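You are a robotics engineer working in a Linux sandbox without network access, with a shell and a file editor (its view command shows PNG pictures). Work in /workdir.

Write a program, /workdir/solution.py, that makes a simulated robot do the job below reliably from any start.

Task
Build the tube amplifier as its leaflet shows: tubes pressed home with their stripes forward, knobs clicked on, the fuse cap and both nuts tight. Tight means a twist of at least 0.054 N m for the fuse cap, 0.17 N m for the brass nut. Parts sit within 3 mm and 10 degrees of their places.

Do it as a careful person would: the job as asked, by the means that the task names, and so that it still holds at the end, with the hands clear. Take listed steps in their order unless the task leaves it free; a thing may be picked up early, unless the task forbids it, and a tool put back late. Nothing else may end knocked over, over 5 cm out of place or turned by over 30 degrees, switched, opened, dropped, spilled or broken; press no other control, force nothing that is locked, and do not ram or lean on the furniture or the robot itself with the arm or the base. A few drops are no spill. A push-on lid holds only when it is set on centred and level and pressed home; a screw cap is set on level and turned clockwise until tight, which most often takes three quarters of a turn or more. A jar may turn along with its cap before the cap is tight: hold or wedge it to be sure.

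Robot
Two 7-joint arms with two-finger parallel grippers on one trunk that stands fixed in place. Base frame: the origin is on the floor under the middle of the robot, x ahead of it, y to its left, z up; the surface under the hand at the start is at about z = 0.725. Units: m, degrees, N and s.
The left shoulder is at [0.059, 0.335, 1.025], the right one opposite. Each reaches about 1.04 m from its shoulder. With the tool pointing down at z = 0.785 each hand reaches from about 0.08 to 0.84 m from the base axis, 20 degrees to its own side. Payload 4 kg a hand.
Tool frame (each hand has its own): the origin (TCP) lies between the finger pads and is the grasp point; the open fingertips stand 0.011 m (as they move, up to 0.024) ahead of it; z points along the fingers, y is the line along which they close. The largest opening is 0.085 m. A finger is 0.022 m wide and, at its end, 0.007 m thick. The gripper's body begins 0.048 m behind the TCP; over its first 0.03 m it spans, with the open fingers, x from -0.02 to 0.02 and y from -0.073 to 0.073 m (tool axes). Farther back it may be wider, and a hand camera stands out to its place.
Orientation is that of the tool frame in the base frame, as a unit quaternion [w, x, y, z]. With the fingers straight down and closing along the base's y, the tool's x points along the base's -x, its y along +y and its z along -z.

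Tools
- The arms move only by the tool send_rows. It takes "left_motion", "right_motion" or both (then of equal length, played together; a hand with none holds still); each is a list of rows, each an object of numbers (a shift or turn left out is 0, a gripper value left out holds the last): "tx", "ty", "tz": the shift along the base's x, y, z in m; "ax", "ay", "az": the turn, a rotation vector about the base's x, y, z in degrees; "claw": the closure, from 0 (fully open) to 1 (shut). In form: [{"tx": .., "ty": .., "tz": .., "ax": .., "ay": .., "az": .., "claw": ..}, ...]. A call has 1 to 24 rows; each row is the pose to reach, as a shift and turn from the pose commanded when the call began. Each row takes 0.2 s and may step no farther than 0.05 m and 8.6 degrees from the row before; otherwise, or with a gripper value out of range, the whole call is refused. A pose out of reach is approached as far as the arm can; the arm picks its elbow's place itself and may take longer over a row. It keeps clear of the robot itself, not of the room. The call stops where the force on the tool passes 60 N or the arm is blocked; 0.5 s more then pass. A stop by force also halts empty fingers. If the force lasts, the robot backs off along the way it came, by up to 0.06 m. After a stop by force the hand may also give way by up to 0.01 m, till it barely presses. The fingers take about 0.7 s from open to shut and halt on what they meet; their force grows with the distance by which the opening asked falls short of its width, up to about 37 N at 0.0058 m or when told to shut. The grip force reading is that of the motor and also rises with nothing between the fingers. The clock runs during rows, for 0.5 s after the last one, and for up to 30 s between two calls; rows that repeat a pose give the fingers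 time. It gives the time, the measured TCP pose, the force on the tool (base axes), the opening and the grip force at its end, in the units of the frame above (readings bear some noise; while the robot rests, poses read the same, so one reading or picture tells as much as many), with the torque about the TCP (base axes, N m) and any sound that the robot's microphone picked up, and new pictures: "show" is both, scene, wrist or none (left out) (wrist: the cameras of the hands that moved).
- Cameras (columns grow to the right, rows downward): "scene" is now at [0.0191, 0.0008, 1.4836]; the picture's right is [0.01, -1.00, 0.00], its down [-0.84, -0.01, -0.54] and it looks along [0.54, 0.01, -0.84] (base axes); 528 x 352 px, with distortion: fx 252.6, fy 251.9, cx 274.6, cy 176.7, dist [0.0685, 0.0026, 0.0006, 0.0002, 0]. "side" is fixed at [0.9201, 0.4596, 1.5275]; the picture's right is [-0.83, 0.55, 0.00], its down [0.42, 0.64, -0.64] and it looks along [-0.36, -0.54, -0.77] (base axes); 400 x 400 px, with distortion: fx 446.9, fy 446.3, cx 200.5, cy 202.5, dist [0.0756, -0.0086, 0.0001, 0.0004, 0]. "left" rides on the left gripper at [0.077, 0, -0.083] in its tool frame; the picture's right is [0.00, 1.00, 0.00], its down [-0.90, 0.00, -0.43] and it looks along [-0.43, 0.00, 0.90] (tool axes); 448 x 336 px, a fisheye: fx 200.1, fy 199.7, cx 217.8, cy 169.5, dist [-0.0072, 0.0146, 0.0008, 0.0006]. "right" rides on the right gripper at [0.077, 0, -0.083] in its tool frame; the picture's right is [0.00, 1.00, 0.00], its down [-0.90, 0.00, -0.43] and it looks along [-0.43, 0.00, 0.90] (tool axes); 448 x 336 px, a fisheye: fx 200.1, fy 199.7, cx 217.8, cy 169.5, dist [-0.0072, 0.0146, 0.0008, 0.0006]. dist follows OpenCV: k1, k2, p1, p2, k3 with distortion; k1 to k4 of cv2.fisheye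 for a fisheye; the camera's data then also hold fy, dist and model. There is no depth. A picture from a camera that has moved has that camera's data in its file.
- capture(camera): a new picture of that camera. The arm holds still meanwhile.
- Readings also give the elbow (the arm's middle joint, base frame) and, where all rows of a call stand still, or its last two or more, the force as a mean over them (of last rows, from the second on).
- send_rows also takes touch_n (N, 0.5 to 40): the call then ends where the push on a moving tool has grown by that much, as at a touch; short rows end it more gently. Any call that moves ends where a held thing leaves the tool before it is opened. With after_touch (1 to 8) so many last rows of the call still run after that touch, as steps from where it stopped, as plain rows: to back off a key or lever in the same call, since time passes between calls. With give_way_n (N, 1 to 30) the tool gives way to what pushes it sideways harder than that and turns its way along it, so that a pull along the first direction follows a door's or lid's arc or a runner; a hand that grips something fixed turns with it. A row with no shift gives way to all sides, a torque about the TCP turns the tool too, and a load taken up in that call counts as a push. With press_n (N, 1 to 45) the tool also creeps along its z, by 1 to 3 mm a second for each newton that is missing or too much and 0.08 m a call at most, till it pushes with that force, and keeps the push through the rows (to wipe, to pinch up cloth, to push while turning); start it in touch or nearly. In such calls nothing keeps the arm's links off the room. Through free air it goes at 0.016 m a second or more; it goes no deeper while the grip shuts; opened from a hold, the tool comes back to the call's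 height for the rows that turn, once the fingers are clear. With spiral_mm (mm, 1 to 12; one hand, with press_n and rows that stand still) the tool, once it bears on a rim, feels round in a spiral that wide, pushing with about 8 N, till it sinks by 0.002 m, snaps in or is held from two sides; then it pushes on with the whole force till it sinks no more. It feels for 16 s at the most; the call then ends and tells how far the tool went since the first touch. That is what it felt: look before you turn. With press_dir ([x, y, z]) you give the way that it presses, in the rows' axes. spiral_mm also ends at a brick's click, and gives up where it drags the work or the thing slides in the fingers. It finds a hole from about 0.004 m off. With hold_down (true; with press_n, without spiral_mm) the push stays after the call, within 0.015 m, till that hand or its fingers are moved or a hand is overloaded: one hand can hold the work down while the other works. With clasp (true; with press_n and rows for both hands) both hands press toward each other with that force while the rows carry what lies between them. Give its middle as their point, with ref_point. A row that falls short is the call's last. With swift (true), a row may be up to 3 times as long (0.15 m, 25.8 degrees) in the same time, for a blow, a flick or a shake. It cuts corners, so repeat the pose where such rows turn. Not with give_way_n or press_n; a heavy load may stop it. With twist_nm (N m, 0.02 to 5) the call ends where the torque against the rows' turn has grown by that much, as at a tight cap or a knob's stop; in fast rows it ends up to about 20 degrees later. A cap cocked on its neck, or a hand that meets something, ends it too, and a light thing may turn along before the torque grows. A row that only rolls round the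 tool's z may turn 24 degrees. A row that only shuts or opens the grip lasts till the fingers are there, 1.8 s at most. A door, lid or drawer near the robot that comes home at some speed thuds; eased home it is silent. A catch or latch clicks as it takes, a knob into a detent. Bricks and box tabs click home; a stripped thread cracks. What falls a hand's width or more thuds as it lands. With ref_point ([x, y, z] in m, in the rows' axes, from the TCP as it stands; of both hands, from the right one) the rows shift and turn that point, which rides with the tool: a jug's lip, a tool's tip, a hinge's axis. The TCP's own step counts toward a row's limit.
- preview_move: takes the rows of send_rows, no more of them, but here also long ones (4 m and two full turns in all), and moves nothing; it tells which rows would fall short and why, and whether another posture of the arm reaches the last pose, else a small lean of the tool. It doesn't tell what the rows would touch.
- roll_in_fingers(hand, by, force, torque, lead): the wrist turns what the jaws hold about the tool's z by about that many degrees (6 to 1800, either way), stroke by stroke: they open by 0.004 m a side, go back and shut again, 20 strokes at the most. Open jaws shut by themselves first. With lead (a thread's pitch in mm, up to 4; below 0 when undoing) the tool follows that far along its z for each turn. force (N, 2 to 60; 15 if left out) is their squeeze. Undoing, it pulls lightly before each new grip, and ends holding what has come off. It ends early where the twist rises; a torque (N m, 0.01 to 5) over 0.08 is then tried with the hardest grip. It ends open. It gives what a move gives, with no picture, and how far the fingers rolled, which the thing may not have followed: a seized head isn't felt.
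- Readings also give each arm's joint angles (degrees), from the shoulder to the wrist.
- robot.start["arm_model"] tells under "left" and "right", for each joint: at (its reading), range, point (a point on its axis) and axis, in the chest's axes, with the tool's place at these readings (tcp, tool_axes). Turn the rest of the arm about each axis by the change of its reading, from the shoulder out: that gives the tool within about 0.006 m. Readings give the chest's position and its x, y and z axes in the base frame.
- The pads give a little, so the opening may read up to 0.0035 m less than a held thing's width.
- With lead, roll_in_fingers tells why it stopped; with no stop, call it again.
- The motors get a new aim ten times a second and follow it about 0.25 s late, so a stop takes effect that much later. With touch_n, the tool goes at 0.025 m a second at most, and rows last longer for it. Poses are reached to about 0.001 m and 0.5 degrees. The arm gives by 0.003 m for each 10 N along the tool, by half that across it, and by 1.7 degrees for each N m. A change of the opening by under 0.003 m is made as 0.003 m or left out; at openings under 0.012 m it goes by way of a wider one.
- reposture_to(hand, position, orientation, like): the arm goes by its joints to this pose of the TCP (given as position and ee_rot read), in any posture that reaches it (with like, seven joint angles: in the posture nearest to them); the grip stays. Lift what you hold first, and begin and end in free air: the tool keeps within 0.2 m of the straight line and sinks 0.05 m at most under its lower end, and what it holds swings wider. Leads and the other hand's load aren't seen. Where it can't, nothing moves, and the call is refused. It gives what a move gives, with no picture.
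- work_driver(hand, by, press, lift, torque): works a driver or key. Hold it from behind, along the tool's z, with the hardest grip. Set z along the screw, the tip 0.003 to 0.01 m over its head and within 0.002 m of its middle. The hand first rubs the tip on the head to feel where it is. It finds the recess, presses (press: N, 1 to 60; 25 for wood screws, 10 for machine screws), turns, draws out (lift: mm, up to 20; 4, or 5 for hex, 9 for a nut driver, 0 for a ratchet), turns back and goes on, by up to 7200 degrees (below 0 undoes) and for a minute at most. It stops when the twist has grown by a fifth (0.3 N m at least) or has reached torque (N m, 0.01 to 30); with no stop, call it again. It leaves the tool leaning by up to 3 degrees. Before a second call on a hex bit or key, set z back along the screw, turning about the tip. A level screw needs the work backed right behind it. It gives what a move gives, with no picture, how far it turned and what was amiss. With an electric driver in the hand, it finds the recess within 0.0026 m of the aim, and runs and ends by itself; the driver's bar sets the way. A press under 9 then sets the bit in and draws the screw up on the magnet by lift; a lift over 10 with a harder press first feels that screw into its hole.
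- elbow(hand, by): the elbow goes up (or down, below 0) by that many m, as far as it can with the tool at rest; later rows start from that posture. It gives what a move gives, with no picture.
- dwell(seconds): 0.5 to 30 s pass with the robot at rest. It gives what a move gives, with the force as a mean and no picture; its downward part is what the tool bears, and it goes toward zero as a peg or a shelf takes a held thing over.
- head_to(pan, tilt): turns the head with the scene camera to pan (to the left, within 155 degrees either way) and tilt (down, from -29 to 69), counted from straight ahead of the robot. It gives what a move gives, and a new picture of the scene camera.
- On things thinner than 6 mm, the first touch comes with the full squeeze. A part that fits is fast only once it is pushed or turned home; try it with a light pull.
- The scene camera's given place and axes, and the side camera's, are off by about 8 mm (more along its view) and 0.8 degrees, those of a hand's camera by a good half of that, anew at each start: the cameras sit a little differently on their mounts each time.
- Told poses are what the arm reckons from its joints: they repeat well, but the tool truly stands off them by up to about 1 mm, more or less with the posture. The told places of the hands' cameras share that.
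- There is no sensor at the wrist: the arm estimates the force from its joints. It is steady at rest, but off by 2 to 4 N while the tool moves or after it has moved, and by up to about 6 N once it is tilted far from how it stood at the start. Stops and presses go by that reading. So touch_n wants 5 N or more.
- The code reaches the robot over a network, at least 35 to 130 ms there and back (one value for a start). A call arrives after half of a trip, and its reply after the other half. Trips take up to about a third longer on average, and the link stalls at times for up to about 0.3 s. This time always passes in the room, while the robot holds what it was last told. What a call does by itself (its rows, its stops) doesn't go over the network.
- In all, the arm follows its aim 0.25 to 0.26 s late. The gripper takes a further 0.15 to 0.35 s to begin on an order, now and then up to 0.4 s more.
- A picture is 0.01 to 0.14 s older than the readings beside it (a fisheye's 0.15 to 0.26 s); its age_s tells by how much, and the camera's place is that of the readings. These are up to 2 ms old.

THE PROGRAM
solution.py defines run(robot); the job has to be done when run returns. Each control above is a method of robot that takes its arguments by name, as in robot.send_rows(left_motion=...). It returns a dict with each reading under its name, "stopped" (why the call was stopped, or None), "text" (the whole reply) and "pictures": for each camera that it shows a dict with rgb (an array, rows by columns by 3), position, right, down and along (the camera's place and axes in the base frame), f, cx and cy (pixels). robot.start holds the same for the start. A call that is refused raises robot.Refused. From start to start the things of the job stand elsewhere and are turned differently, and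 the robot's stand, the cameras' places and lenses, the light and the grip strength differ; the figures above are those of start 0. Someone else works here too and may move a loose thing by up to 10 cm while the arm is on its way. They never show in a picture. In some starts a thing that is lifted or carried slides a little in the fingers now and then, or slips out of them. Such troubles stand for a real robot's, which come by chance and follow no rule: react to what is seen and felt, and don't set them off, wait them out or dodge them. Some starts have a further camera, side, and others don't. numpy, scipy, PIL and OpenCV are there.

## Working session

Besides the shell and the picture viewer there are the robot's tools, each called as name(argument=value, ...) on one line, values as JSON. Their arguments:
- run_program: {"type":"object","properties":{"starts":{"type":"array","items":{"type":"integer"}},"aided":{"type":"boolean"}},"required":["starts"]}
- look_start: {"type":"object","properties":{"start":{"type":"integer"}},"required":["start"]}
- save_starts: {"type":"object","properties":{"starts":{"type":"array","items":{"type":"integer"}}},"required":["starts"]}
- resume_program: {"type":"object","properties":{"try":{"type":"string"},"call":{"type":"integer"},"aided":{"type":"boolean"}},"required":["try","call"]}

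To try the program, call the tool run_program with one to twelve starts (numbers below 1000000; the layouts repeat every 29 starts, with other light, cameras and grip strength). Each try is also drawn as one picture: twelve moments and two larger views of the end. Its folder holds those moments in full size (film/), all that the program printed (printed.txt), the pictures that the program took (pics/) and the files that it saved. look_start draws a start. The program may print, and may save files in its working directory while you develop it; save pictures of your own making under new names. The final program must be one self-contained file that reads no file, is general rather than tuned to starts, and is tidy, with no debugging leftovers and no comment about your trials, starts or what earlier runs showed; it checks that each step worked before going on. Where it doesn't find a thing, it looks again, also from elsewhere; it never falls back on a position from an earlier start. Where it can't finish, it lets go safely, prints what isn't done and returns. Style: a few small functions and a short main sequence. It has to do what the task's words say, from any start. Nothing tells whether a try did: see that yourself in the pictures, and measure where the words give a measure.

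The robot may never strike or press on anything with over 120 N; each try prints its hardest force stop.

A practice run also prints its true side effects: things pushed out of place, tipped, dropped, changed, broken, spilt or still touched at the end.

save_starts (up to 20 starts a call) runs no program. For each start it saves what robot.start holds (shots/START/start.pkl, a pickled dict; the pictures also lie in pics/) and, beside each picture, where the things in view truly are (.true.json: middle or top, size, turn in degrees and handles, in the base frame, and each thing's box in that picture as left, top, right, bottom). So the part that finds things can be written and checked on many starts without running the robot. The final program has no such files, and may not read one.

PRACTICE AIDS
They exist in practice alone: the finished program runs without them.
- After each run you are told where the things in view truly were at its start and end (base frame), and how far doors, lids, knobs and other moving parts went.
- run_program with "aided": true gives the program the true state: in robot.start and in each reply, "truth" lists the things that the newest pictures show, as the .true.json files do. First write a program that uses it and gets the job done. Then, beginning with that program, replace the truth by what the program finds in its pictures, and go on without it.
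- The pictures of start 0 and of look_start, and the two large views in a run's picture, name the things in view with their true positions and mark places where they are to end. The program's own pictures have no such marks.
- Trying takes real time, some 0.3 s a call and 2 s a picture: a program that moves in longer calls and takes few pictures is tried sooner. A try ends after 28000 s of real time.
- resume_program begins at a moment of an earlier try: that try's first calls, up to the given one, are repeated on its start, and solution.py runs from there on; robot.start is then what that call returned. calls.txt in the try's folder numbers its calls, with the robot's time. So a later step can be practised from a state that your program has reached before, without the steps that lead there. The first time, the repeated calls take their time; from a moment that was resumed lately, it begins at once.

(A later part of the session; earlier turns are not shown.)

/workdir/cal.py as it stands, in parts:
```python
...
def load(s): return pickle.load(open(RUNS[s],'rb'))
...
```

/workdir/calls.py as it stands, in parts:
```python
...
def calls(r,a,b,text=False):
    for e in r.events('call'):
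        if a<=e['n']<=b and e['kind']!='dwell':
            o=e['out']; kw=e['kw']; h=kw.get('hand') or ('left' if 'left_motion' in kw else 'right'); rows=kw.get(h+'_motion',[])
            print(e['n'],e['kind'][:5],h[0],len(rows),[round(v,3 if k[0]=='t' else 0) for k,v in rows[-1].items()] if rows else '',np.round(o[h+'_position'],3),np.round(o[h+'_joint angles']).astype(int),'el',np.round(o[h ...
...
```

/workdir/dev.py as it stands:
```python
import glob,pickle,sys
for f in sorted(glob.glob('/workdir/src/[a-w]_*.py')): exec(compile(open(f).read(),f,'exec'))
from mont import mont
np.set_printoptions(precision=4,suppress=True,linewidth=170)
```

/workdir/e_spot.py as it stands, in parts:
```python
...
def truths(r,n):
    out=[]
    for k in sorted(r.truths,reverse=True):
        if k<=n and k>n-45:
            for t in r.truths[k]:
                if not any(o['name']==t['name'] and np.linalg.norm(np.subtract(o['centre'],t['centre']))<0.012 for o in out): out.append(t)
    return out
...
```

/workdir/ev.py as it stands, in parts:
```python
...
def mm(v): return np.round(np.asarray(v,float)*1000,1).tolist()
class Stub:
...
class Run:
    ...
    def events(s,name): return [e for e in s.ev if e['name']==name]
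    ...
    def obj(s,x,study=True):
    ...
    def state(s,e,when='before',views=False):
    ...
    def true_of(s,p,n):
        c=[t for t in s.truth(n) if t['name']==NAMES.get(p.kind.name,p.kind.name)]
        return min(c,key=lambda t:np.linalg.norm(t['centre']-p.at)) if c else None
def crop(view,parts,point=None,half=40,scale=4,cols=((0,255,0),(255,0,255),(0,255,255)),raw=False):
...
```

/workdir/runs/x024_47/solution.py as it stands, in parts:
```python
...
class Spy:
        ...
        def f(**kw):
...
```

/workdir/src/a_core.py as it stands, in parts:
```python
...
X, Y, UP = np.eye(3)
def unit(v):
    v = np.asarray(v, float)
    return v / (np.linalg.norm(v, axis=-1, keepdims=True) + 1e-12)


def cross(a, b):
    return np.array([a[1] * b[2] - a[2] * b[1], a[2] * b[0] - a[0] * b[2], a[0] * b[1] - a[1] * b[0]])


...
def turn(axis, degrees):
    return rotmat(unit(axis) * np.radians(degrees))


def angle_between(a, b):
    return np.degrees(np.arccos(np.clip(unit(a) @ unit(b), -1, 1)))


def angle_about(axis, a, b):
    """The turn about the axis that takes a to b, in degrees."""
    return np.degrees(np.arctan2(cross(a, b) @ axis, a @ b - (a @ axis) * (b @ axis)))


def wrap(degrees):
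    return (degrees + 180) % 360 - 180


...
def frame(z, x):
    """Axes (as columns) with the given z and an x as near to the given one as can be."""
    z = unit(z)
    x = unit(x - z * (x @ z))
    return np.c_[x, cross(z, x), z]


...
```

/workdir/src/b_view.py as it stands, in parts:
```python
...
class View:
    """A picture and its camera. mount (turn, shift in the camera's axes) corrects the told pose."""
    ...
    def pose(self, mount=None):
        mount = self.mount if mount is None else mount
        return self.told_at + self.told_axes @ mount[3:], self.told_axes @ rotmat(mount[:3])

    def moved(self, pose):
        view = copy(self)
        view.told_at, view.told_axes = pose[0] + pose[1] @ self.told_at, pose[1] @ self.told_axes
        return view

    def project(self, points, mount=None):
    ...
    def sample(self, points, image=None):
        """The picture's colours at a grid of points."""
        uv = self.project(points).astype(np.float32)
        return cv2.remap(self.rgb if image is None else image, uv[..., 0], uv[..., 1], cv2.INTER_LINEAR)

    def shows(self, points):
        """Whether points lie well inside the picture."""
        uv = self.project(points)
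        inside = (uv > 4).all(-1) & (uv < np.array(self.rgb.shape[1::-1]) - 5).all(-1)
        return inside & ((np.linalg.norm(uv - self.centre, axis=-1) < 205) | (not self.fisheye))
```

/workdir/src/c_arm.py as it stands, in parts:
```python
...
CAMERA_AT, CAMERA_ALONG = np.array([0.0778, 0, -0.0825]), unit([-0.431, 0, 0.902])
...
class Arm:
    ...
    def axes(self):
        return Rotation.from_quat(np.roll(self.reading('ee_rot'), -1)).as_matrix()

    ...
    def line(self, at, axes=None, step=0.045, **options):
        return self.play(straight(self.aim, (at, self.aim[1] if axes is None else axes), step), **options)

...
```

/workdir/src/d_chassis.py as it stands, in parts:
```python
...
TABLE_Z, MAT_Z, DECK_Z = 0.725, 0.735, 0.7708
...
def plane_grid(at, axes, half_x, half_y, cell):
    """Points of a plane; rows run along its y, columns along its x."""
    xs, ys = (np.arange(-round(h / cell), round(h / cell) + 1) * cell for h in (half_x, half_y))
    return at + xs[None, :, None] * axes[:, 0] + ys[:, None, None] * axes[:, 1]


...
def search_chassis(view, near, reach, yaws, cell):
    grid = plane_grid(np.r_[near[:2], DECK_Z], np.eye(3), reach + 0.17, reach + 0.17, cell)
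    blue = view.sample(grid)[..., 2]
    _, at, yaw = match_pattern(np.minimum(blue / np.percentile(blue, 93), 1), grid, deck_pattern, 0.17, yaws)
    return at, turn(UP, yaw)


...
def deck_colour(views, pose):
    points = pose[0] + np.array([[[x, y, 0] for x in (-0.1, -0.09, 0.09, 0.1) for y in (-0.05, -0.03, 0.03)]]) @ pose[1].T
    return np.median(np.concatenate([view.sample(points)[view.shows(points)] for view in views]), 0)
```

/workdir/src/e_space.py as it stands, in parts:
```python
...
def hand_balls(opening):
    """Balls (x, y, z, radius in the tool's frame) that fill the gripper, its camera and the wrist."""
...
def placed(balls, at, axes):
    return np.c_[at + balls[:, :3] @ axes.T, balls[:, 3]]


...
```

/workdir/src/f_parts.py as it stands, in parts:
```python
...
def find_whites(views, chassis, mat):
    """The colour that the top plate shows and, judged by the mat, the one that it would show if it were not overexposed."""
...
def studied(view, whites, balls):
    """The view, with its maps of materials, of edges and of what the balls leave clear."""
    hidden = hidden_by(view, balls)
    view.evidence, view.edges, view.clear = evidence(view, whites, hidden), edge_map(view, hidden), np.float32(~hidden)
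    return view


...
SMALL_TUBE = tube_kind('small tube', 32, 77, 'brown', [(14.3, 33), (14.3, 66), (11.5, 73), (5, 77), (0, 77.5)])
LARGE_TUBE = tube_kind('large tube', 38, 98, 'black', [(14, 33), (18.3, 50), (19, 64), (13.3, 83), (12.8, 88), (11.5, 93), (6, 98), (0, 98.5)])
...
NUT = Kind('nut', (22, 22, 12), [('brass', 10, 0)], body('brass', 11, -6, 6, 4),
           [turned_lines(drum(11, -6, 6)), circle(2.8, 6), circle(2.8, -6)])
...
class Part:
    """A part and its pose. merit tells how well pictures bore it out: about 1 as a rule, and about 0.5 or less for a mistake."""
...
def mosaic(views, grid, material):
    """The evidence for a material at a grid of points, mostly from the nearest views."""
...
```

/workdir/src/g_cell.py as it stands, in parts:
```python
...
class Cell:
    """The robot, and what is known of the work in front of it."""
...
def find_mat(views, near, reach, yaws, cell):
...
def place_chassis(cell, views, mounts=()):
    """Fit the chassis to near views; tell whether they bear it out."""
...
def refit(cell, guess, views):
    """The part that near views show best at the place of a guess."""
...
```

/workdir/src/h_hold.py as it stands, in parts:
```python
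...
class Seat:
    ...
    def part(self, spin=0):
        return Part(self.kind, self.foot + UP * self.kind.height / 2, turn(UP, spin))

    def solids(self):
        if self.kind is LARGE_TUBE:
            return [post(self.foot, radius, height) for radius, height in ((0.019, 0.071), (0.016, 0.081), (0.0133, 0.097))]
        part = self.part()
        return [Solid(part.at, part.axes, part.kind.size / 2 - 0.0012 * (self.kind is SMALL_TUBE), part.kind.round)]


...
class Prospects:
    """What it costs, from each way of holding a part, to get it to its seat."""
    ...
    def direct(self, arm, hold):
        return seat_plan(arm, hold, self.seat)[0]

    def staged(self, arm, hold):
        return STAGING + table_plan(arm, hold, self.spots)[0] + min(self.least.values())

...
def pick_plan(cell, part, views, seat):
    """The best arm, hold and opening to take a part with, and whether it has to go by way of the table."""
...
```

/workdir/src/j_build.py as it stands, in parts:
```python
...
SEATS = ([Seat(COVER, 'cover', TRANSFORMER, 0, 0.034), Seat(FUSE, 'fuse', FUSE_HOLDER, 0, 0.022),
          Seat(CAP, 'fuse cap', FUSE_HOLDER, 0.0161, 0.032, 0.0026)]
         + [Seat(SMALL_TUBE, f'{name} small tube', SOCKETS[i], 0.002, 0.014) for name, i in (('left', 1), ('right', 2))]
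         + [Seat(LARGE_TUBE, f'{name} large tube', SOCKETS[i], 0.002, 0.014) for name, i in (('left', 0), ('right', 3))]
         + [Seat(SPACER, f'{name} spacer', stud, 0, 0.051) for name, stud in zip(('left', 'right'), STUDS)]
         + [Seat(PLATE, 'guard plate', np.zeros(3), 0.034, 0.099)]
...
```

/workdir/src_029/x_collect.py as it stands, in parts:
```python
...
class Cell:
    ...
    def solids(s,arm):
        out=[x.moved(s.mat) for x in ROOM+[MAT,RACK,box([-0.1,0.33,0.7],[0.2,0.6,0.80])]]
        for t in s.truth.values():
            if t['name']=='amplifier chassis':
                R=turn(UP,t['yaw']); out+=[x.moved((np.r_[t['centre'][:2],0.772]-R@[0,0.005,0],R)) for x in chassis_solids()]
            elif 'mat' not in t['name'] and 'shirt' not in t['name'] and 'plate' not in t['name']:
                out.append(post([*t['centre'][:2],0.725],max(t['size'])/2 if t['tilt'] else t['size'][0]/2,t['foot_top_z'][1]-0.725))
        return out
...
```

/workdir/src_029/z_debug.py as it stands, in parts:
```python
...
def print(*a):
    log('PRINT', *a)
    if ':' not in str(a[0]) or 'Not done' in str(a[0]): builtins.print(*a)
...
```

View /workdir/runs/030_start203/film.png

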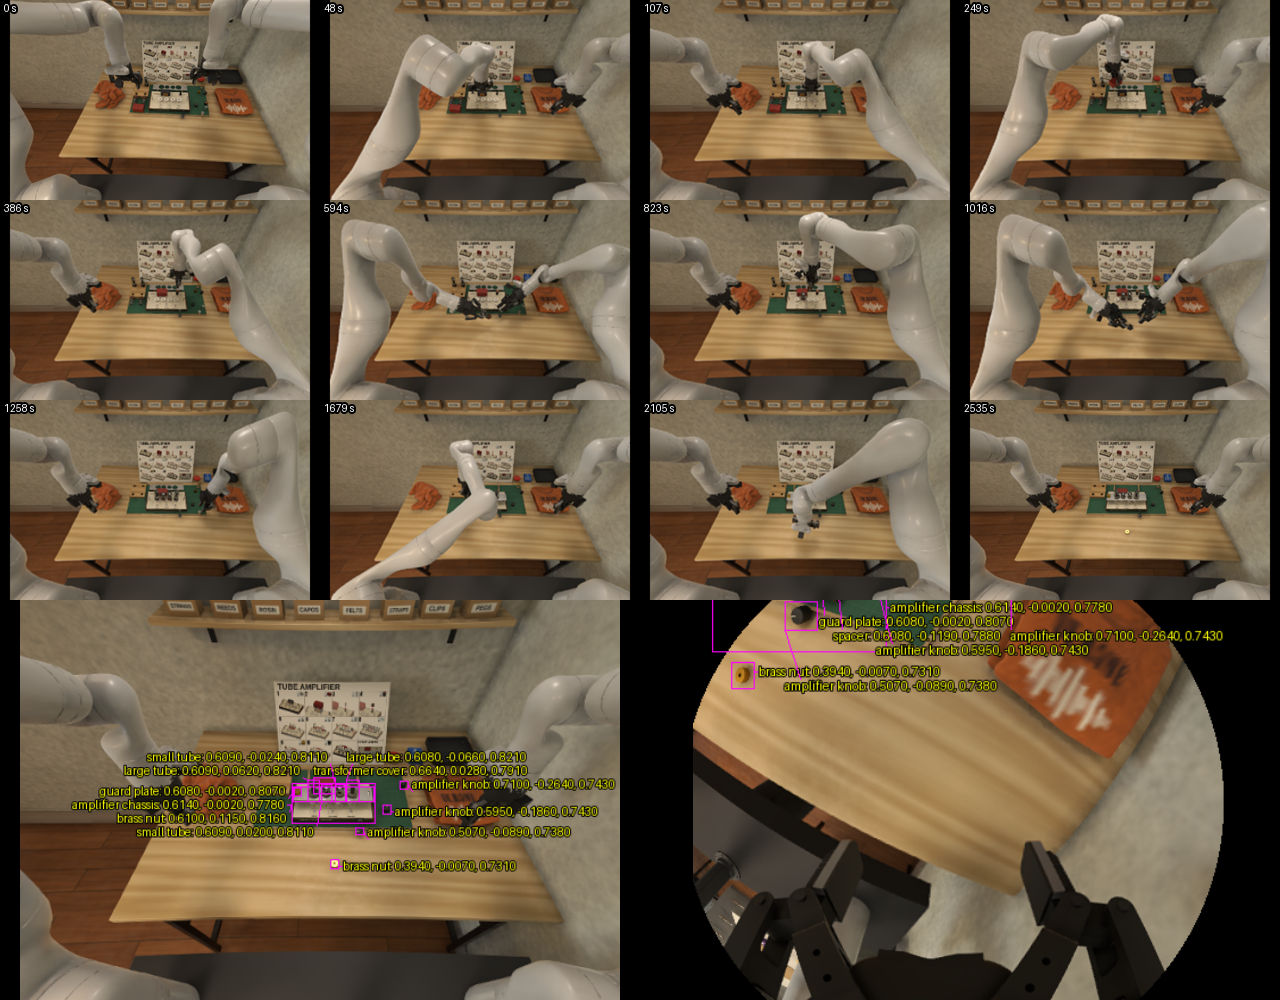

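```bash
cd /workdir && cat > raw.py <<'EOF'
from ev import *
class Raw:
    """a final-build try: pictures only"""
    def __init__(s,run,start):
        s.dir='/workdir/runs/%03d_start%d'%(run,start)
        fs=sorted(glob.glob(s.dir+'/pics/*.json'),key=lambda f:int(f.split('/')[-1].split('_')[0]))
        s.files={int(f.split('/')[-1].split('_')[0]):f for f in fs if not f.split('/')[-1].startswith('000')}
        s.time={int(l.split()[0]):float(l.split()[1]) for l in open(s.dir+'/calls.txt')}
        r=Stub(); r.start=pickle.load(open('/workdir/shots/0/start.pkl','rb')); s.cell=Cell(r,SEATS)
    def cam(s,n): return s.files[n].split('_')[-1][:-5]
    def pic(s,n):
        b=s.files[n][:-5]; p=json.load(open(b+'.json')); p['rgb']=np.array(Image.open(b+'.png').convert('RGB')); p.setdefault('model',None); return p
    def arm(s,n): return s.cell.arms[s.cam(n)=='right']
    def tool(s,n):
        p=s.pic(n); z0=unit(p['along']); y=unit(p['right']); R=frame(z0,cross(y,z0))@turn(Y,25.5); return np.array(p['position'])-R@CAMERA_AT,R
    def view(s,n,study=True,opening=0.085):
        a=s.arm(n); v=View(s.pic(n),a.mount); v.id=(n,s.cam(n)); v.balls=placed(hand_balls(opening),*s.tool(n))
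        return studied(v,a.whites,v.balls) if study else v
    def calibrate(s):
        c=s.cell; ns=list(s.files); view=View(s.pic(ns[0]),np.zeros(6)); middle=np.array([0.58,0,0])
        c.chassis=search_chassis(view,middle,0.24,range(0,360,4),0.004); studied(view,[deck_colour([view],c.chassis)]*2,np.zeros((0,4))); c.mat=find_mat([view],middle,0.22,range(-20,21,2),0.005)
        V=[s.view(n,False) for n in ns[1:11]]; mounts=[a.mount for a in c.arms]; ok=place_chassis(c,V,mounts)
        for a in c.arms: a.whites=find_whites([v for v in V if v.id[1]==a.name],c.chassis,c.mat)
        V=[s.view(n) for n in ns[1:21]]; s.views=V
        c.mat=find_mat(V,c.mat[0],0.035,angle_about(UP,X,c.mat[1][:,0])+np.arange(-3,3.1,0.5),0.0015)
        grid=plane_grid(c.mat[0]+[-0.25,0,TABLE_Z],np.eye(3),0.08,0.28,0.02); c.table=grid,ndimage.minimum_filter(mosaic(V,grid,'floor'),3)
        return c
    def listing(s,a,b):
        for n in s.files:
            if a<=n<=b:
                p=s.pic(n); o,d=np.array(p['position']),np.array(p['along']); t=(0.738-o[2])/d[2]; print(n,s.cam(n)[0],mm(o+t*d)[:2],round(t,2),end=' | ')
        print()
EOF
cat > t40.py <<'EOF'
from raw import *
r=Raw(30,203); c=r.calibrate(); print(mm(c.chassis[0]),mm(c.mat[0])); print(list(r.files)[-1],len(r.files)); r.listing(820,1300)
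EOF
python t40.py; grep -c capture runs/030_start203/calls.txt; grep capture runs/030_start203/calls.txt | tail -3
```

```text
[607.8, -0.9, 771.7] [658.0, 3.0, 0.0]
1248 192
820 r [720.2, -216.5] 0.16 | 823 r [719.2, -214.6] 0.16 | 827 r [722.7, -220.2] 0.17 | 831 r [720.1, -212.3] 0.17 | 837 r [607.7, 113.8] 0.23 | 970 r [802.5, -256.8] 0.16 | 973 r [802.4, -258.1] 0.19 | 976 r [803.3, -258.5] 0.19 | 982 r [810.4, -257.5] 0.16 | 995 r [408.1, -1.6] 0.16 | 998 r [407.7, -2.5] 0.16 | 1004 r [410.2, -1.8] 0.16 | 1009 l [418.8, -5.7] 0.16 | 1020 r [407.6, -2.6] 0.16 | 1023 r [408.6, -3.2] 0.16 | 1027 r [407.4, -2.5] 0.16 | 1033 l [419.3, -0.3] 0.16 | 1044 r [408.2, -1.4] 0.16 | 1047 r [408.9, -1.8] 0.16 | 1051 r [407.8, -1.3] 0.16 | 1056 l [419.7, 0.7] 0.15 | 1068 r [408.1, -0.7] 0.16 | 1071 r [409.5, -1.3] 0.16 | 1075 r [407.9, -0.7] 0.16 | 1080 l [419.9, 0.7] 0.15 | 1091 r [408.2, -0.9] 0.16 | 1094 r [409.6, -1.7] 0.16 | 1098 r [407.1, 0.1] 0.16 | 1104 l [418.9, -0.2] 0.16 | 1117 r [408.2, -1.8] 0.16 | 1120 r [409.0, -1.7] 0.16 | 1124 r [410.7, -1.8] 0.16 | 1129 l [419.0, -0.4] 0.16 | 1141 r [408.9, -1.9] 0.16 | 1144 r [408.8, -1.7] 0.16 | 1149 r [409.8, -2.2] 0.16 | 1154 l [419.3, -0.6] 0.16 | 1165 r [409.3, -1.9] 0.16 | 1168 r [409.6, -1.8] 0.16 | 1172 r [409.7, -1.7] 0.16 | 1177 l [419.0, -0.9] 0.16 | 1189 r [410.0, -1.4] 0.16 | 1192 r [410.2, -1.6] 0.16 | 1196 r [408.9, -1.3] 0.16 | 1201 l [417.9, 0.0] 0.16 | 1212 r [409.0, -0.7] 0.16 | 1215 r [409.2, -0.6] 0.16 | 1219 r [409.1, -1.3] 0.16 | 1224 l [418.9, 0.2] 0.16 | 1236 r [408.6, -1.8] 0.16 | 1239 r [408.7, -2.3] 0.16 | 1243 r [409.8, -2.8] 0.16 | 1248 l [417.9, 0.2] 0.16 | 
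190
1170 2480.5 s capture
1174 2488.3 s capture
1179 2522.5 s capture
```

```bash
cd /workdir && cat > t40.py <<'EOF'
from raw import *
r=Raw(30,203); c=r.calibrate(); ims=[]
c.seats=SEATS[11:]; c.fitted=[x for q in SEATS[:11] for x in q.solids()]; c.parts=[]
for tri in ((970,973,976),(995,998,1004),(1020,1023,1027),(1044,1047,1051),(1236,1239,1243)):
    V=[r.view(n) for n in tri]; g=Part(NUT,np.array([0.394,-0.007,0.731]) if tri[0]>990 else np.array([0.804,-0.262,0.737]),np.eye(3),2)
    p=refit(c,g,V); print(tri,mm(p.at),round(p.tilt),round(p.merit,2)); ims+=[crop(v,[p],half=30,scale=3) for v in V]
    if tri[0] in(995,1236):
        c.parts=[p]; arm,h,pose,op,st=pick_plan(c,p,V,c.seats[0]); print(arm.name,h.style,h.lean,mm(h.at),angle_between(pose[1][:,2],-UP),op,st)
        P=Prospects(c,c.seats[0]); print(P.least.values(),[P.direct(a,h) for a in c.arms],P.staged(arm,h))
Image.fromarray(np.vstack([np.hstack(ims[i:i+6]) for i in (0,6)])).save('v/a.png')
EOF
python t40.py
```

```text
(970, 973, 976) [803.7, -259.9, 736.9] 38 1.15
(995, 998, 1004) [408.7, -5.6, 736.8] 90 1.13
right top 39.99999999996 [0.0, 0.0, 25.2] 50.2734496928982 0.042499999999999996 True
dict_values([np.float64(0.5712999750499568), np.float64(1.4205681676631777e-06)]) [inf, inf] 3.4436408347860055
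(1020, 1023, 1027) [408.9, -1.2, 736.9] 89 1.14
(1044, 1047, 1051) [409.2, -0.5, 736.8] 89 1.15
(1236, 1239, 1243) [408.8, -1.0, 736.8] 89 1.13
left top 39.99999999996 [0.0, 0.0, 25.2] 49.48388144912006 0.042499999999999996 True
dict_values([np.float64(0.5712999750499568), np.float64(1.4205681676631777e-06)]) [inf, inf] 3.4226676457000282
```

View /workdir/v/a.png

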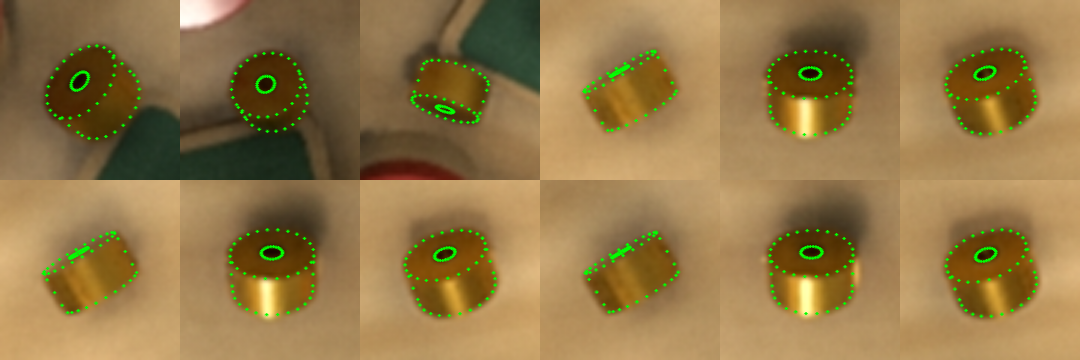

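```bash
cd /workdir && sed -n 1128,1186p runs/030_start203/calls.txt | tr '\n' ';' | sed 's/ s send_rows//g'
```

```text
1128 2357.0 s capture;1129 2384.0;1130 2389.1;1131 2392.4;1132 2393.5 s dwell;1133 2393.6 s capture;1134 2395.9;1135 2397.7;1136 2399.1;1137 2400.4;1138 2402.8;1139 2404.1;1140 2405.3;1141 2408.8;1142 2412.4;1143 2413.5 s dwell;1144 2413.6 s capture;1145 2416.5;1146 2417.6 s dwell;1147 2417.6 s capture;1148 2422.9;1149 2424.1;1150 2425.2 s dwell;1151 2425.2 s capture;1152 2446.9;1153 2452.0;1154 2455.5;1155 2456.6 s dwell;1156 2456.6 s capture;1157 2458.9;1158 2460.8;1159 2462.1;1160 2463.4;1161 2465.8;1162 2467.0;1163 2468.3;1164 2471.9;1165 2475.4;1166 2476.5 s dwell;1167 2476.6 s capture;1168 2479.4;1169 2480.4 s dwell;1170 2480.5 s capture;1171 2485.8;1172 2487.2;1173 2488.2 s dwell;1174 2488.3 s capture;1175 2512.9;1176 2517.9;1177 2521.4;1178 2522.4 s dwell;1179 2522.5 s capture;1180 2524.8;1181 2526.2;1182 2527.5;1183 2528.9;1184 2530.2;1185 2531.7;1186 2535.2;
```

```bash
cd /workdir && cat > t41.py <<'EOF'
from raw import *
r=Raw(30,213); c=r.calibrate(); print(mm(c.chassis[0]),mm(c.mat[0]),angle_about(UP,X,c.mat[1][:,0])); 
A,B=np.array([0.755,-0.142,0.737]),np.array([0.81,-0.148,0.731]); ims=[]; ns=[]
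for n in list(r.files)[1:]:
    v=r.view(n,False); d=np.linalg.norm(v.told_at-(A+B)/2)
    if v.shows(A) and v.shows(B) and d<0.3 and v.told_at[2]>0.85 and np.linalg.norm(v.project(B)-v.centre)<150: ns.append(n)
print(len(ns),ns)
for n in [ns[i] for i in np.linspace(0,len(ns)-1,24).astype(int)]:
    v=r.view(n,False); im=crop(v,[Part(NUT,B,np.eye(3))],point=(A+B)/2,half=50,scale=2); cv2.putText(im,str(n),(2,14),0,0.5,(255,255,255),1); ims.append(im)
Image.fromarray(np.vstack([np.hstack(ims[i:i+6]) for i in range(0,24,6)])).save('v/a.png')
EOF
python t41.py
```

```text
[558.2, 52.1, 770.6] [610.5, 55.0, 0.0] -2.000621890372531e-12
28 [79, 149, 154, 158, 163, 186, 190, 196, 202, 979, 1005, 1009, 1014, 1018, 1247, 1251, 1256, 1268, 1271, 1308, 1317, 1367, 1407, 1411, 1463, 1514, 1554, 1595]
```

View /workdir/v/a.png

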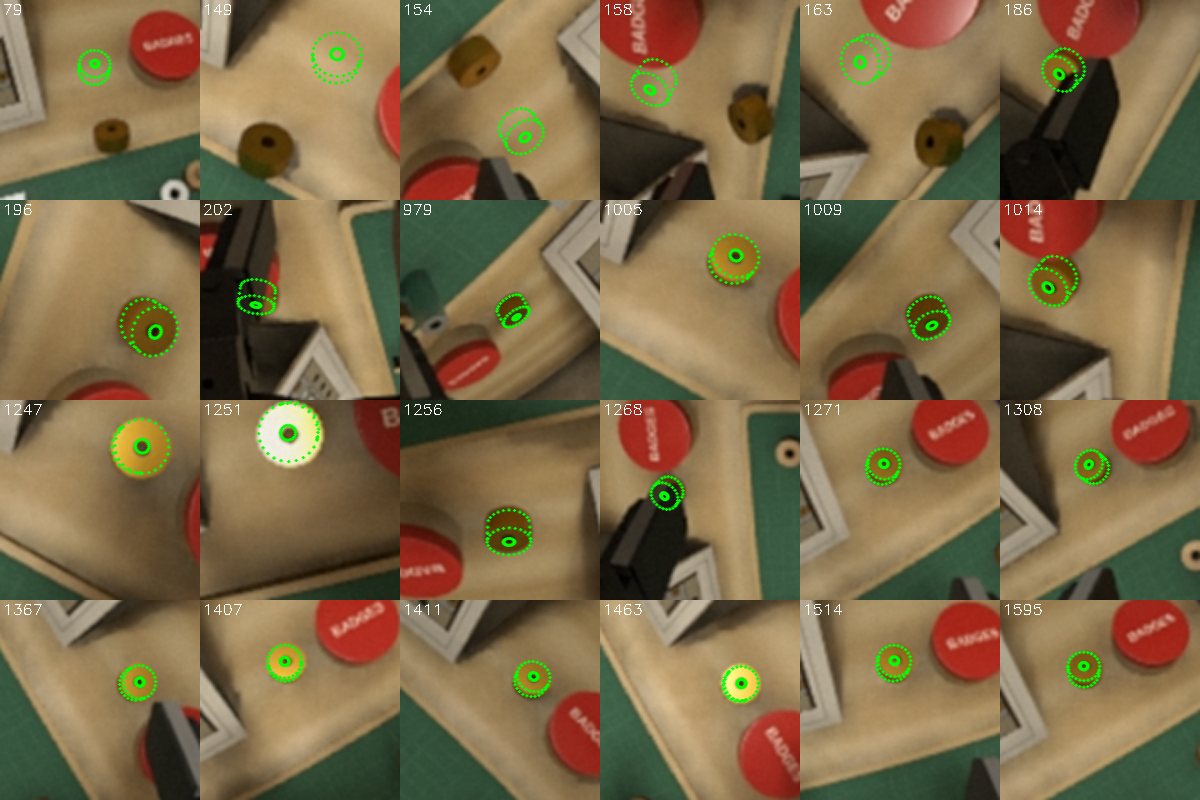

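```bash
cd /workdir && cat > t42.py <<'EOF'
from raw import *
from multiprocessing import Pool
def f(st):
    r=Raw(30,st); c=r.calibrate(); g=plane_grid(c.mat[0]+[0.2,0,TABLE_Z],c.mat[1],0.2,0.6,0.002); tot=w=0
    for v in r.views:
        k=(3*np.linalg.norm(g-v.pose()[0],axis=-1))**-8*v.sample(g,v.clear); tot=tot+k[...,None]*v.sample(g); w=w+k
    im=np.ascontiguousarray(np.uint8(np.clip(tot/(w[...,None]+1e-9),0,255)).transpose(1,0,2)[::-1,::-1])
    P=lambda x,y:(int((0.6-y)/0.002),int((0.4-x)/0.002))
    cv2.rectangle(im,P(0.177,0.235),P(0.6,-0.235),(0,255,0),1); cv2.rectangle(im,P(0.11,-0.36),P(0.6,-1),(0,255,0),1); cv2.line(im,P(0.35,1),P(0.35,-1),(0,255,0),1)
    cv2.putText(im,'%d %s'%(st,mm(c.mat[0][:2])),(2,14),0,0.45,(255,255,0),1); return im
with Pool(4) as p: ims=p.map(f,[204,205,213,225,227,229,203,206,208,231])
Image.fromarray(np.vstack([np.hstack(ims[i:i+2]) for i in range(0,10,2)])).save('v/a.png')
EOF
nproc; python t42.py
```

```text
2
```

View /workdir/v/a.png

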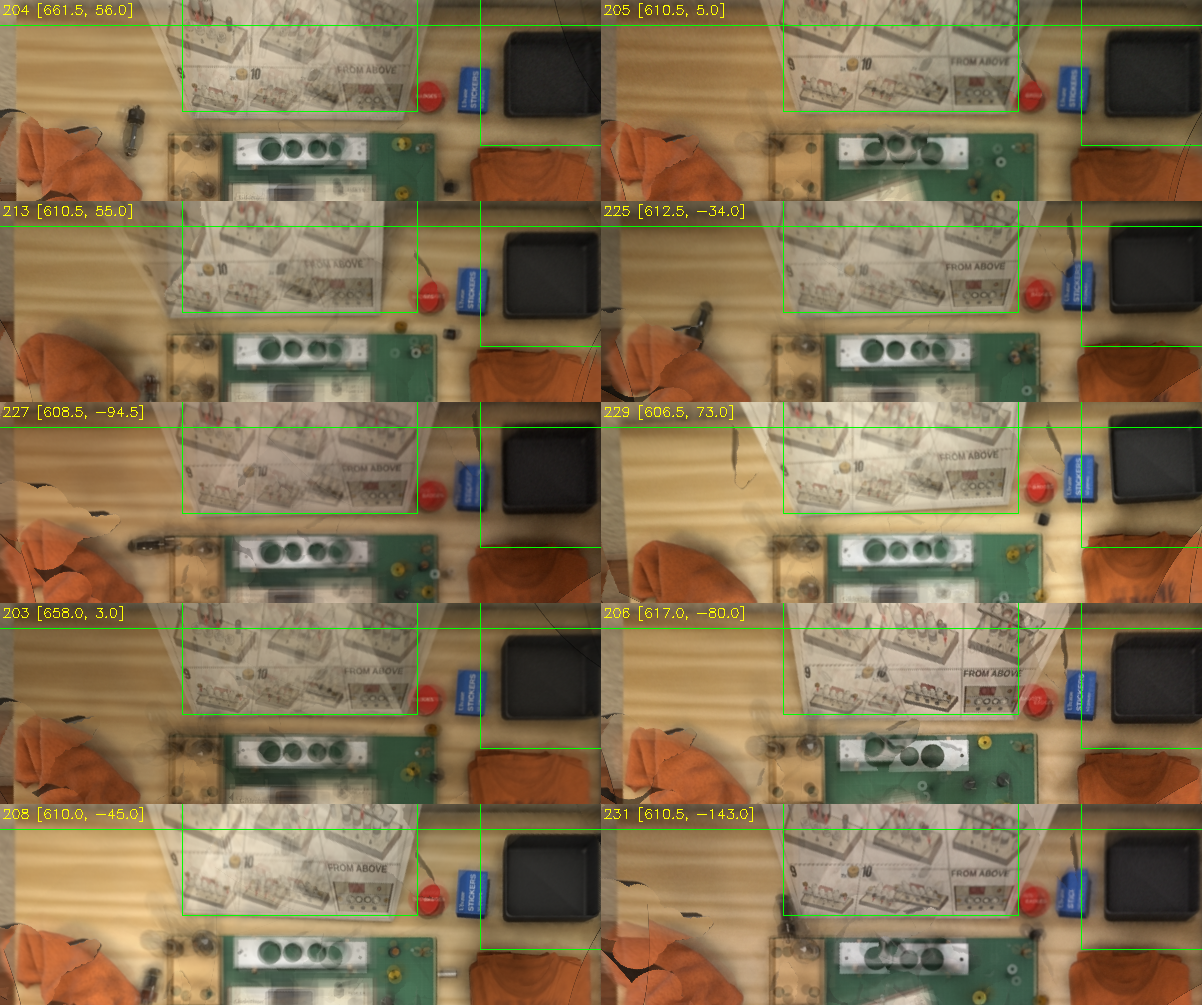

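```bash
cd /workdir && cat > t43.py <<'EOF'
from raw import *
for st in (227,211):
    r=Raw(30,st); L=[l.split() for l in open(r.dir+'/calls.txt')]; ns=[n for n in r.files][0:]; caps=[int(l[0]) for l in L if l[-1] in('capture','head_to')]
    caps=[int(l[0]) for l in L if l[-1]=='capture']; fs=[n for n in r.files if r.cam(n)!='scene']; fs=fs[-len(caps):]
    pos=[np.array(json.load(open(r.files[n]))['position']) for n in fs]
    i=0; out=[]
    while i<len(fs):
        j=i
        while j+1<len(fs) and np.linalg.norm(pos[j+1]-pos[i])<0.002: j+=1
        if j-i>=6:
            k=caps[j+1]; k2=caps[j+2]; T=[float(l[1]) for l in L[k-1:k2]]
            print(st,'stripe pics',fs[i],fs[j],r.cam(fs[j]),'next',fs[j+1],r.cam(fs[j+1]),mm(r.tool(fs[j+1])[0]),'then',np.round(np.diff(T),1).tolist()[:34])
        i=j+1
EOF
python t43.py
```

```text
227 stripe pics 373 391 right next 397 left [446.6, 24.6, 851.3] then [1.3, 0.1]
227 stripe pics 425 443 right next 447 left [556.4, -72.2, 867.6] then [1.4, 1.8, 1.8, 0.8, 1.2, 1.4, 1.8, 2.5, 1.1, 0.1]
227 stripe pics 493 512 right next 518 left [393.2, 25.4, 848.2] then [1.3, 0.1]
227 stripe pics 544 562 right next 566 left [556.1, -112.0, 869.8] then [1.2, 2.0, 1.8, 0.8, 1.2, 1.4, 1.6, 3.5, 1.1, 1.1, 0.1]
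227 stripe pics 610 628 left next 634 right [394.6, -19.6, 841.4] then [1.3, 0.1]
227 stripe pics 658 676 left next 682 right [556.9, -35.4, 872.5] then [1.5, 2.1, 1.8, 0.8, 1.2, 1.6, 1.2, 3.6, 1.1, 3.2, 1.1, 0.1]
227 stripe pics 716 734 right next 738 left [554.0, -157.7, 872.4] then [1.4, 2.1, 1.8, 0.8, 1.6, 1.6, 1.2, 4.4, 1.1, 1.3, 3.8, 1.7, 1.2, 1.1, 0.1]
211 stripe pics 433 451 right next 455 left [473.5, -124.7, 868.4] then [1.4, 2.1, 1.8, 1.8, 0.8, 1.2, 1.4, 1.6, 3.9, 1.1, 1.0, 0.1]
211 stripe pics 501 520 left next 525 right [517.9, -121.9, 868.4] then [1.3, 1.7, 6.5, 1.2, 3.7, 2.0, 1.6, 0.7, 1.1, 0.1]
211 stripe pics 535 555 left next 560 right [517.2, -122.3, 868.6] then [1.4, 1.6, 5.6, 4.0, 2.2, 1.5, 2.5, 1.4, 1.2, 1.1, 0.1]
211 stripe pics 571 590 left next 595 right [517.2, -122.7, 868.3] then [1.2, 2.0, 1.8, 0.7, 2.1, 1.4, 1.4, 2.7, 1.1, 2.5, 1.0, 0.1]
211 stripe pics 653 671 right next 678 left [342.2, 17.2, 845.7] then [1.2, 0.1]
211 stripe pics 703 723 right next 728 left [426.0, -125.7, 869.1] then [1.4, 2.0, 1.8, 0.8, 1.2, 1.5, 1.6, 2.4, 1.1, 0.1]
211 stripe pics 770 789 left next 795 right [560.0, -121.3, 872.5] then [1.5, 2.1, 1.8, 0.8, 1.1, 1.6, 2.0, 5.1, 1.1, 0.1]
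```

```bash
cd /workdir && cat > t44.py <<'EOF'
from raw import *
rows=[]
for st,a,b,kind in ((227,425,443,SMALL_TUBE),(227,544,562,SMALL_TUBE),(211,770,789,LARGE_TUBE)):
    r=Raw(30,st); ims=[]
    for n in r.files:
        if a<=n<=b: ims.append(cv2.resize(r.pic(n)['rgb'][90:230,150:290],None,fx=1.4,fy=1.4,interpolation=cv2.INTER_CUBIC))
    rows.append(np.hstack(ims))
Image.fromarray(np.vstack(rows)).save('v/a.png')
EOF
python t44.py
```

```text
(no output)
```

View /workdir/v/a.png

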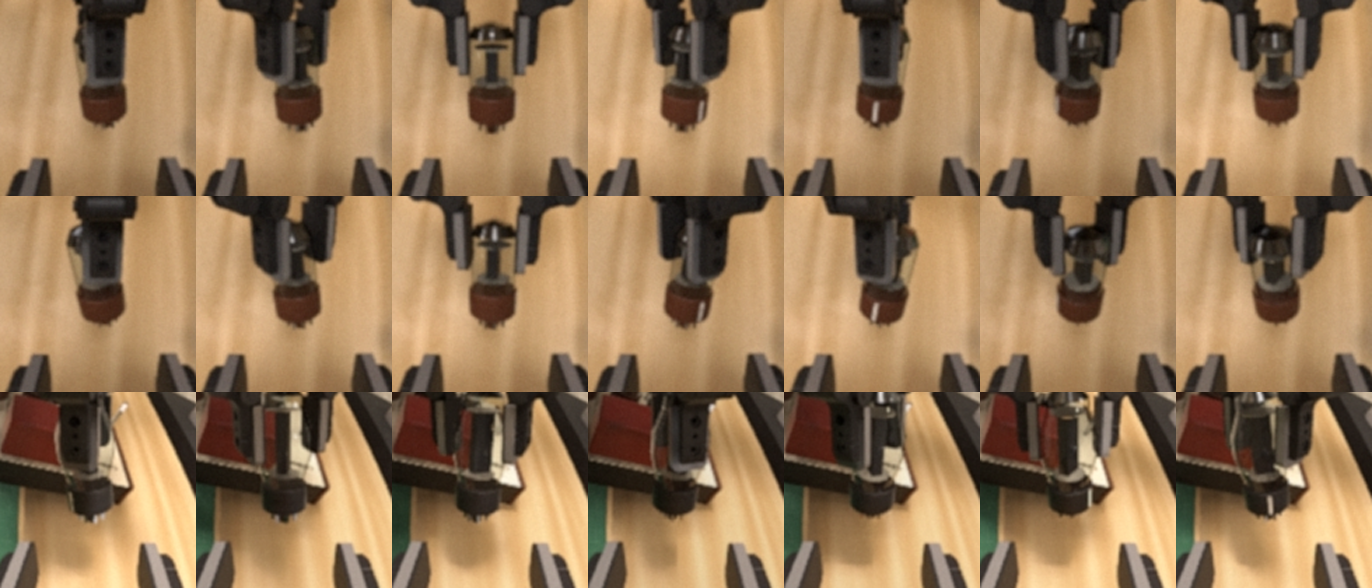

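```bash
cd /workdir && cat stripestat.py t35.py | cut -c1-400
```

```text
import re,glob,sys
for f in sorted(glob.glob('runs/%s_start*/log.txt'%sys.argv[1])):
    out=[]; last=None
    for l in open(f):
        m=re.search(r'< track_chassis.*<hold (\w+) tube.*tilt (\d+)/(\d+) yaw (-?\d+)/(-?\d+)',l)
        if m: out.append('%s%s:%+d'%(l.split()[0][1:],m[1][0],(int(m[4])-int(m[5])+180)%360-180))
        if '> find_keyway' in l: out.append('KEY')
    print(f[14:-8],' '.join(out))
from ev import *
import re
for d in sorted(glob.glob('runs/02[67]_start*')):
    r=Run('/workdir/'+d)
    for e in r.events('track_chassis'):
        S=e['after']; c=r.state(e,'after')
        for a in c.arms:
            if a.hold and a.hold.kind in TUBES:
                p=a.hold.moved((a.at,a.axes)); t=r.true_of(p,e['n']); dw=(a.opening-a.hold.width)*1000; err=mm(p.at-t['centre']); dy=wrap(angle_about(UP,X,p.axes[:,0])-t['yaw'])
                if abs(dw)>0.15 or np.abs(err).max()>1.5 or abs(dy)>3.5 or abs(p.tilt-t['tilt'])>2: print(d[5:],e['n'],a.hold.kind.name,'w %.1f dw %.1f'%(a.opening*1000,dw),err,'dyaw %.0f tilt %.0f/%.0f'%(dy,p.tilt,t['tilt']))
```

```bash
cd /workdir && for r in 026 027 028; do python stripestat.py $r; done; grep -h "< read_stripe" runs/028_start120/log.txt | head -3
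```

```text
30 291s:+0 359s:-1 414l:+0 539l:-2
33 
39 315s:+0 411s:-4 465l:+1 583l:+0
44 348s:+1 382s:-1 451s:+3 508l:+1 563l:+0
46 291s:-2 361s:-2 479l:+1 533l:+1
50 338s:+1 409s:-1 465l:+3 601l:+1
51 288s:-1 355s:-4 407l:-1 521l:-6 554l:+1
53 350s:+0 419s:-1 473l:+2 589l:+2
54 538s:+2 570s:+1 650s:-2 707l:+1 768l:+2
56 
57 343s:+0 458s:+2 515l:+0 580l:-1
70 312s:-1 453s:-4 535l:-3 699l:+1
101 300s:-1 335s:-1 402s:+0 530l:+2 587l:-2 KEY
102 298s:+2 332s:+0 366s:-1 434s:+0 489l:+0 544l:-1 KEY
104 299s:-1 375s:-1 490l:-2 544l:+0
107 348s:+0 382s:+2 447s:-3 481s:-1 546l:+0 664l:-1
110 270s:-2 341s:+0 374s:-2 433l:+2 KEY 490l:+0
112 296s:+3 330s:+1 399s:-3 430s:+2 KEY 492l:+4 547l:+0
116 314s:+1 396s:+0 450l:+1 502l:+1
119 303s:+1 399s:-1 455l:+3 508l:+0
33 356s:+0 473s:+1 534l:+0 1112l:-1
47 372s:+0 439s:-1 502l:+1 559l:+1
56 313s:-1 430s:+0 551l:+1 607l:+0
57 363s:+0 428s:+0 462s:+1 517l:+1 588l:+0
120 365s:-1 430s:+0 464s:+0 525l:+3 656l:+3
121 322s:+0 399s:+2 455l:+0 512l:-1
122 300s:-1 372s:-3 429l:+0 485l:+0
123 308s:-1 428s:-2 510l:+0 KEY KEY 589l:-1
124 374s:+0 439s:+1 501l:-1 635l:+0
125 318s:-1 432s:-2 464s:+0 522l:+0 583l:-1
127 285s:+0 353s:+0 385s:+2 417s:-1 476l:+0 588l:+1
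128 337s:-1 497s:+0 561l:+1 646l:+0
129 343s:-1 411s:+2 466l:+0 517l:+1
132 323s:+0 388s:-2 470l:-1 583l:+0 KEY
135 309s:-1 386s:+1 454l:-3 516l:-1
137 350s:+0 421s:+2 477l:+0 619l:+0
[360 717s]  < read_stripe  cpu 3.8 <hold small tube top lean -1 at [-1.6, 0.0, 31.3]> err [0.9, -0.1, 0.2] tilt 56/56 yaw -5/-4.0
[424 831s]  < read_stripe  cpu 3.6 <hold small tube top lean -2 at [2.1, 0.0, 31.4]> err [0.5, 0.1, 0.6] tilt 50/49 yaw -52/-53.0
[459 894s]  < read_stripe  cpu 3.1 <hold small tube top lean -0 at [2.8, 0.0, 31.4]> err [0.1, -0.3, 0.9] tilt 56/59 yaw -115/-117.0
```

```bash
cd /workdir && cat > t45.py <<'EOF'
from ev import *
D=[]
for d in sorted(glob.glob('runs/02[678]_start*')):
    r=Run('/workdir/'+d); out=[]
    for e in r.events('insert'):
        if 'tube' in e['args'][1][1] and 'error' not in e:
            tr=[x for x in r.events('track_chassis') if e['n0']<=x['n']<=e['n']][-1]; c=r.state(tr,'after'); a=[a for a in c.arms if a.hold][0]
            p=a.hold.moved((a.at,a.axes)); t=r.true_of(p,tr['n']); hov=wrap(t['yaw']-angle_about(UP,X,p.axes[:,0]))
            seat=r.obj(e['args'][1]).part().moved(c.chassis); later=[]
            for n in sorted(r.truths):
                if n>e['n']:
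                    t=r.true_of(seat,n); ch=[x for x in r.truths[n] if x['name']=='amplifier chassis']
                    if t and ch and np.linalg.norm(t['centre']-seat.at)<0.012: later.append(wrap(t['yaw']-ch[0]['yaw']))
            if later: out.append('%+.0f/%+.0f/%+.0f'%(hov,later[0],later[-1])); D.append((hov,later[0],later[-1]))
    print(d[5:].replace('start',''),*out,end=' | ')
D=np.array(D); print('\n',len(D),D.std(0),(D[:,1]-D[:,0]).std(),(D[:,2]-D[:,1]).std())
EOF
python t45.py
```

```text
026_30 +0/+0/+0 +1/+1/+1 +0/+0/+0 +2/+1/+1 | 026_33 | 026_39 -0/+0/+0 +4/+4/+4 -1/-1/-1 +0/+0/+0 | 026_44 +1/+1/+1 -3/-3/-3 -1/+0/+0 +0/+0/+0 | 026_46 +2/+2/+2 +2/+2/+2 -1/-1/-1 -1/+0/+0 | 026_50 -1/-1/+0 +1/+1/+2 -3/-2/-1 -1/-2/-1 | 026_51 +1/+1/+1 +4/+4/+4 +1/+0/+0 -1/-1/-1 | 026_53 -0/+0/+0 +1/+0/+1 -2/-2/-2 -2/-1/-1 | 026_54 -1/-1/+0 +2/+1/+2 -1/-1/+0 -2/-2/-1 | 026_56 | 026_57 -0/+0/+0 -2/-1/-1 -0/+0/+1 +1/+1/+1 | 026_70 +1/+1/+1 +4/+3/+3 +3/+2/+2 -1/-2/-2 | 027_101 +1/+1/+2 +0/+0/+1 -2/-1/-1 +2/+14/+14 | 027_102 +1/+1/+1 +0/+0/+0 -0/+0/+0 +1/+1/+1 | 027_104 +1/+2/+2 +1/+1/+1 +2/+2/+2 -0/+0/+1 | 027_107 -2/-2/-2 +1/+1/+1 +0/-1/-1 +1/+1/+1 | 027_110 +2/+2/+1 +2/+2/+2 -2/-2/-3 -0/+0/-1 | 027_112 -1/-1/-1 -2/-1/+0 -4/-3/-3 +0/+0/+1 | 027_116 -1/-2/-2 +0/+0/+0 -1/+0/+0 -1/+0/+0 | 027_119 -1/-1/-1 +1/+1/+1 -3/-3/-3 -0/-1/+0 | 027_33 -0/-1/+0 -1/-1/-1 -0/-1/+0 +1/+0/+1 | 027_47 -0/+0/+0 +1/+1/+1 -1/-1/-1 -1/-1/-1 | 027_56 +1/+1/+1 -0/+0/+0 -1/-1/-1 +0/+0/+0 | 027_57 -0/-1/-1 -1/-1/-2 -1/-1/-2 -0/+0/+0 | 028_120 +1/+1/+1 -0/-1/-1 -3/-3/-3 -3/-2/-2 | 028_121 +0/+0/+0 -2/-3/-3 -0/+0/+0 +1/+1/+1 | 028_122 +1/+1/+1 +3/+2/+3 -0/+0/+1 +0/+0/+0 | 028_123 +1/+1/+1 +2/+2/+2 -0/-1/-1 +1/+1/+1 | 028_124 -0/-1/+0 -1/+0/+0 +1/+1/+1 -0/+0/+0 | 028_125 +1/+2/+2 -0/+0/+0 -0/-1/-1 +1/+1/+1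 | 028_127 +0/+0/+0 +1/+1/+0 +0/+0/+0 -1/-1/-1 | 028_128 +1/+0/+0 +0/+0/+1 -1/-1/-1 +0/+0/+1 | 028_129 +1/+1/+1 -2/-2/-2 +0/+0/+0 -1/+0/+0 | 028_132 -0/+0/+0 +2/+2/+2 +1/+1/+0 -0/+0/+0 | 028_135 +1/+1/+2 -1/-1/-1 +3/+3/+4 +1/+1/+2 | 028_137 -0/+0/+0 -2/-2/-1 -0/+0/+1 +0/+1/+1 | 
 136 [1.4133 1.7941 1.8271] 1.1126544757538328 0.4884035854534004
```

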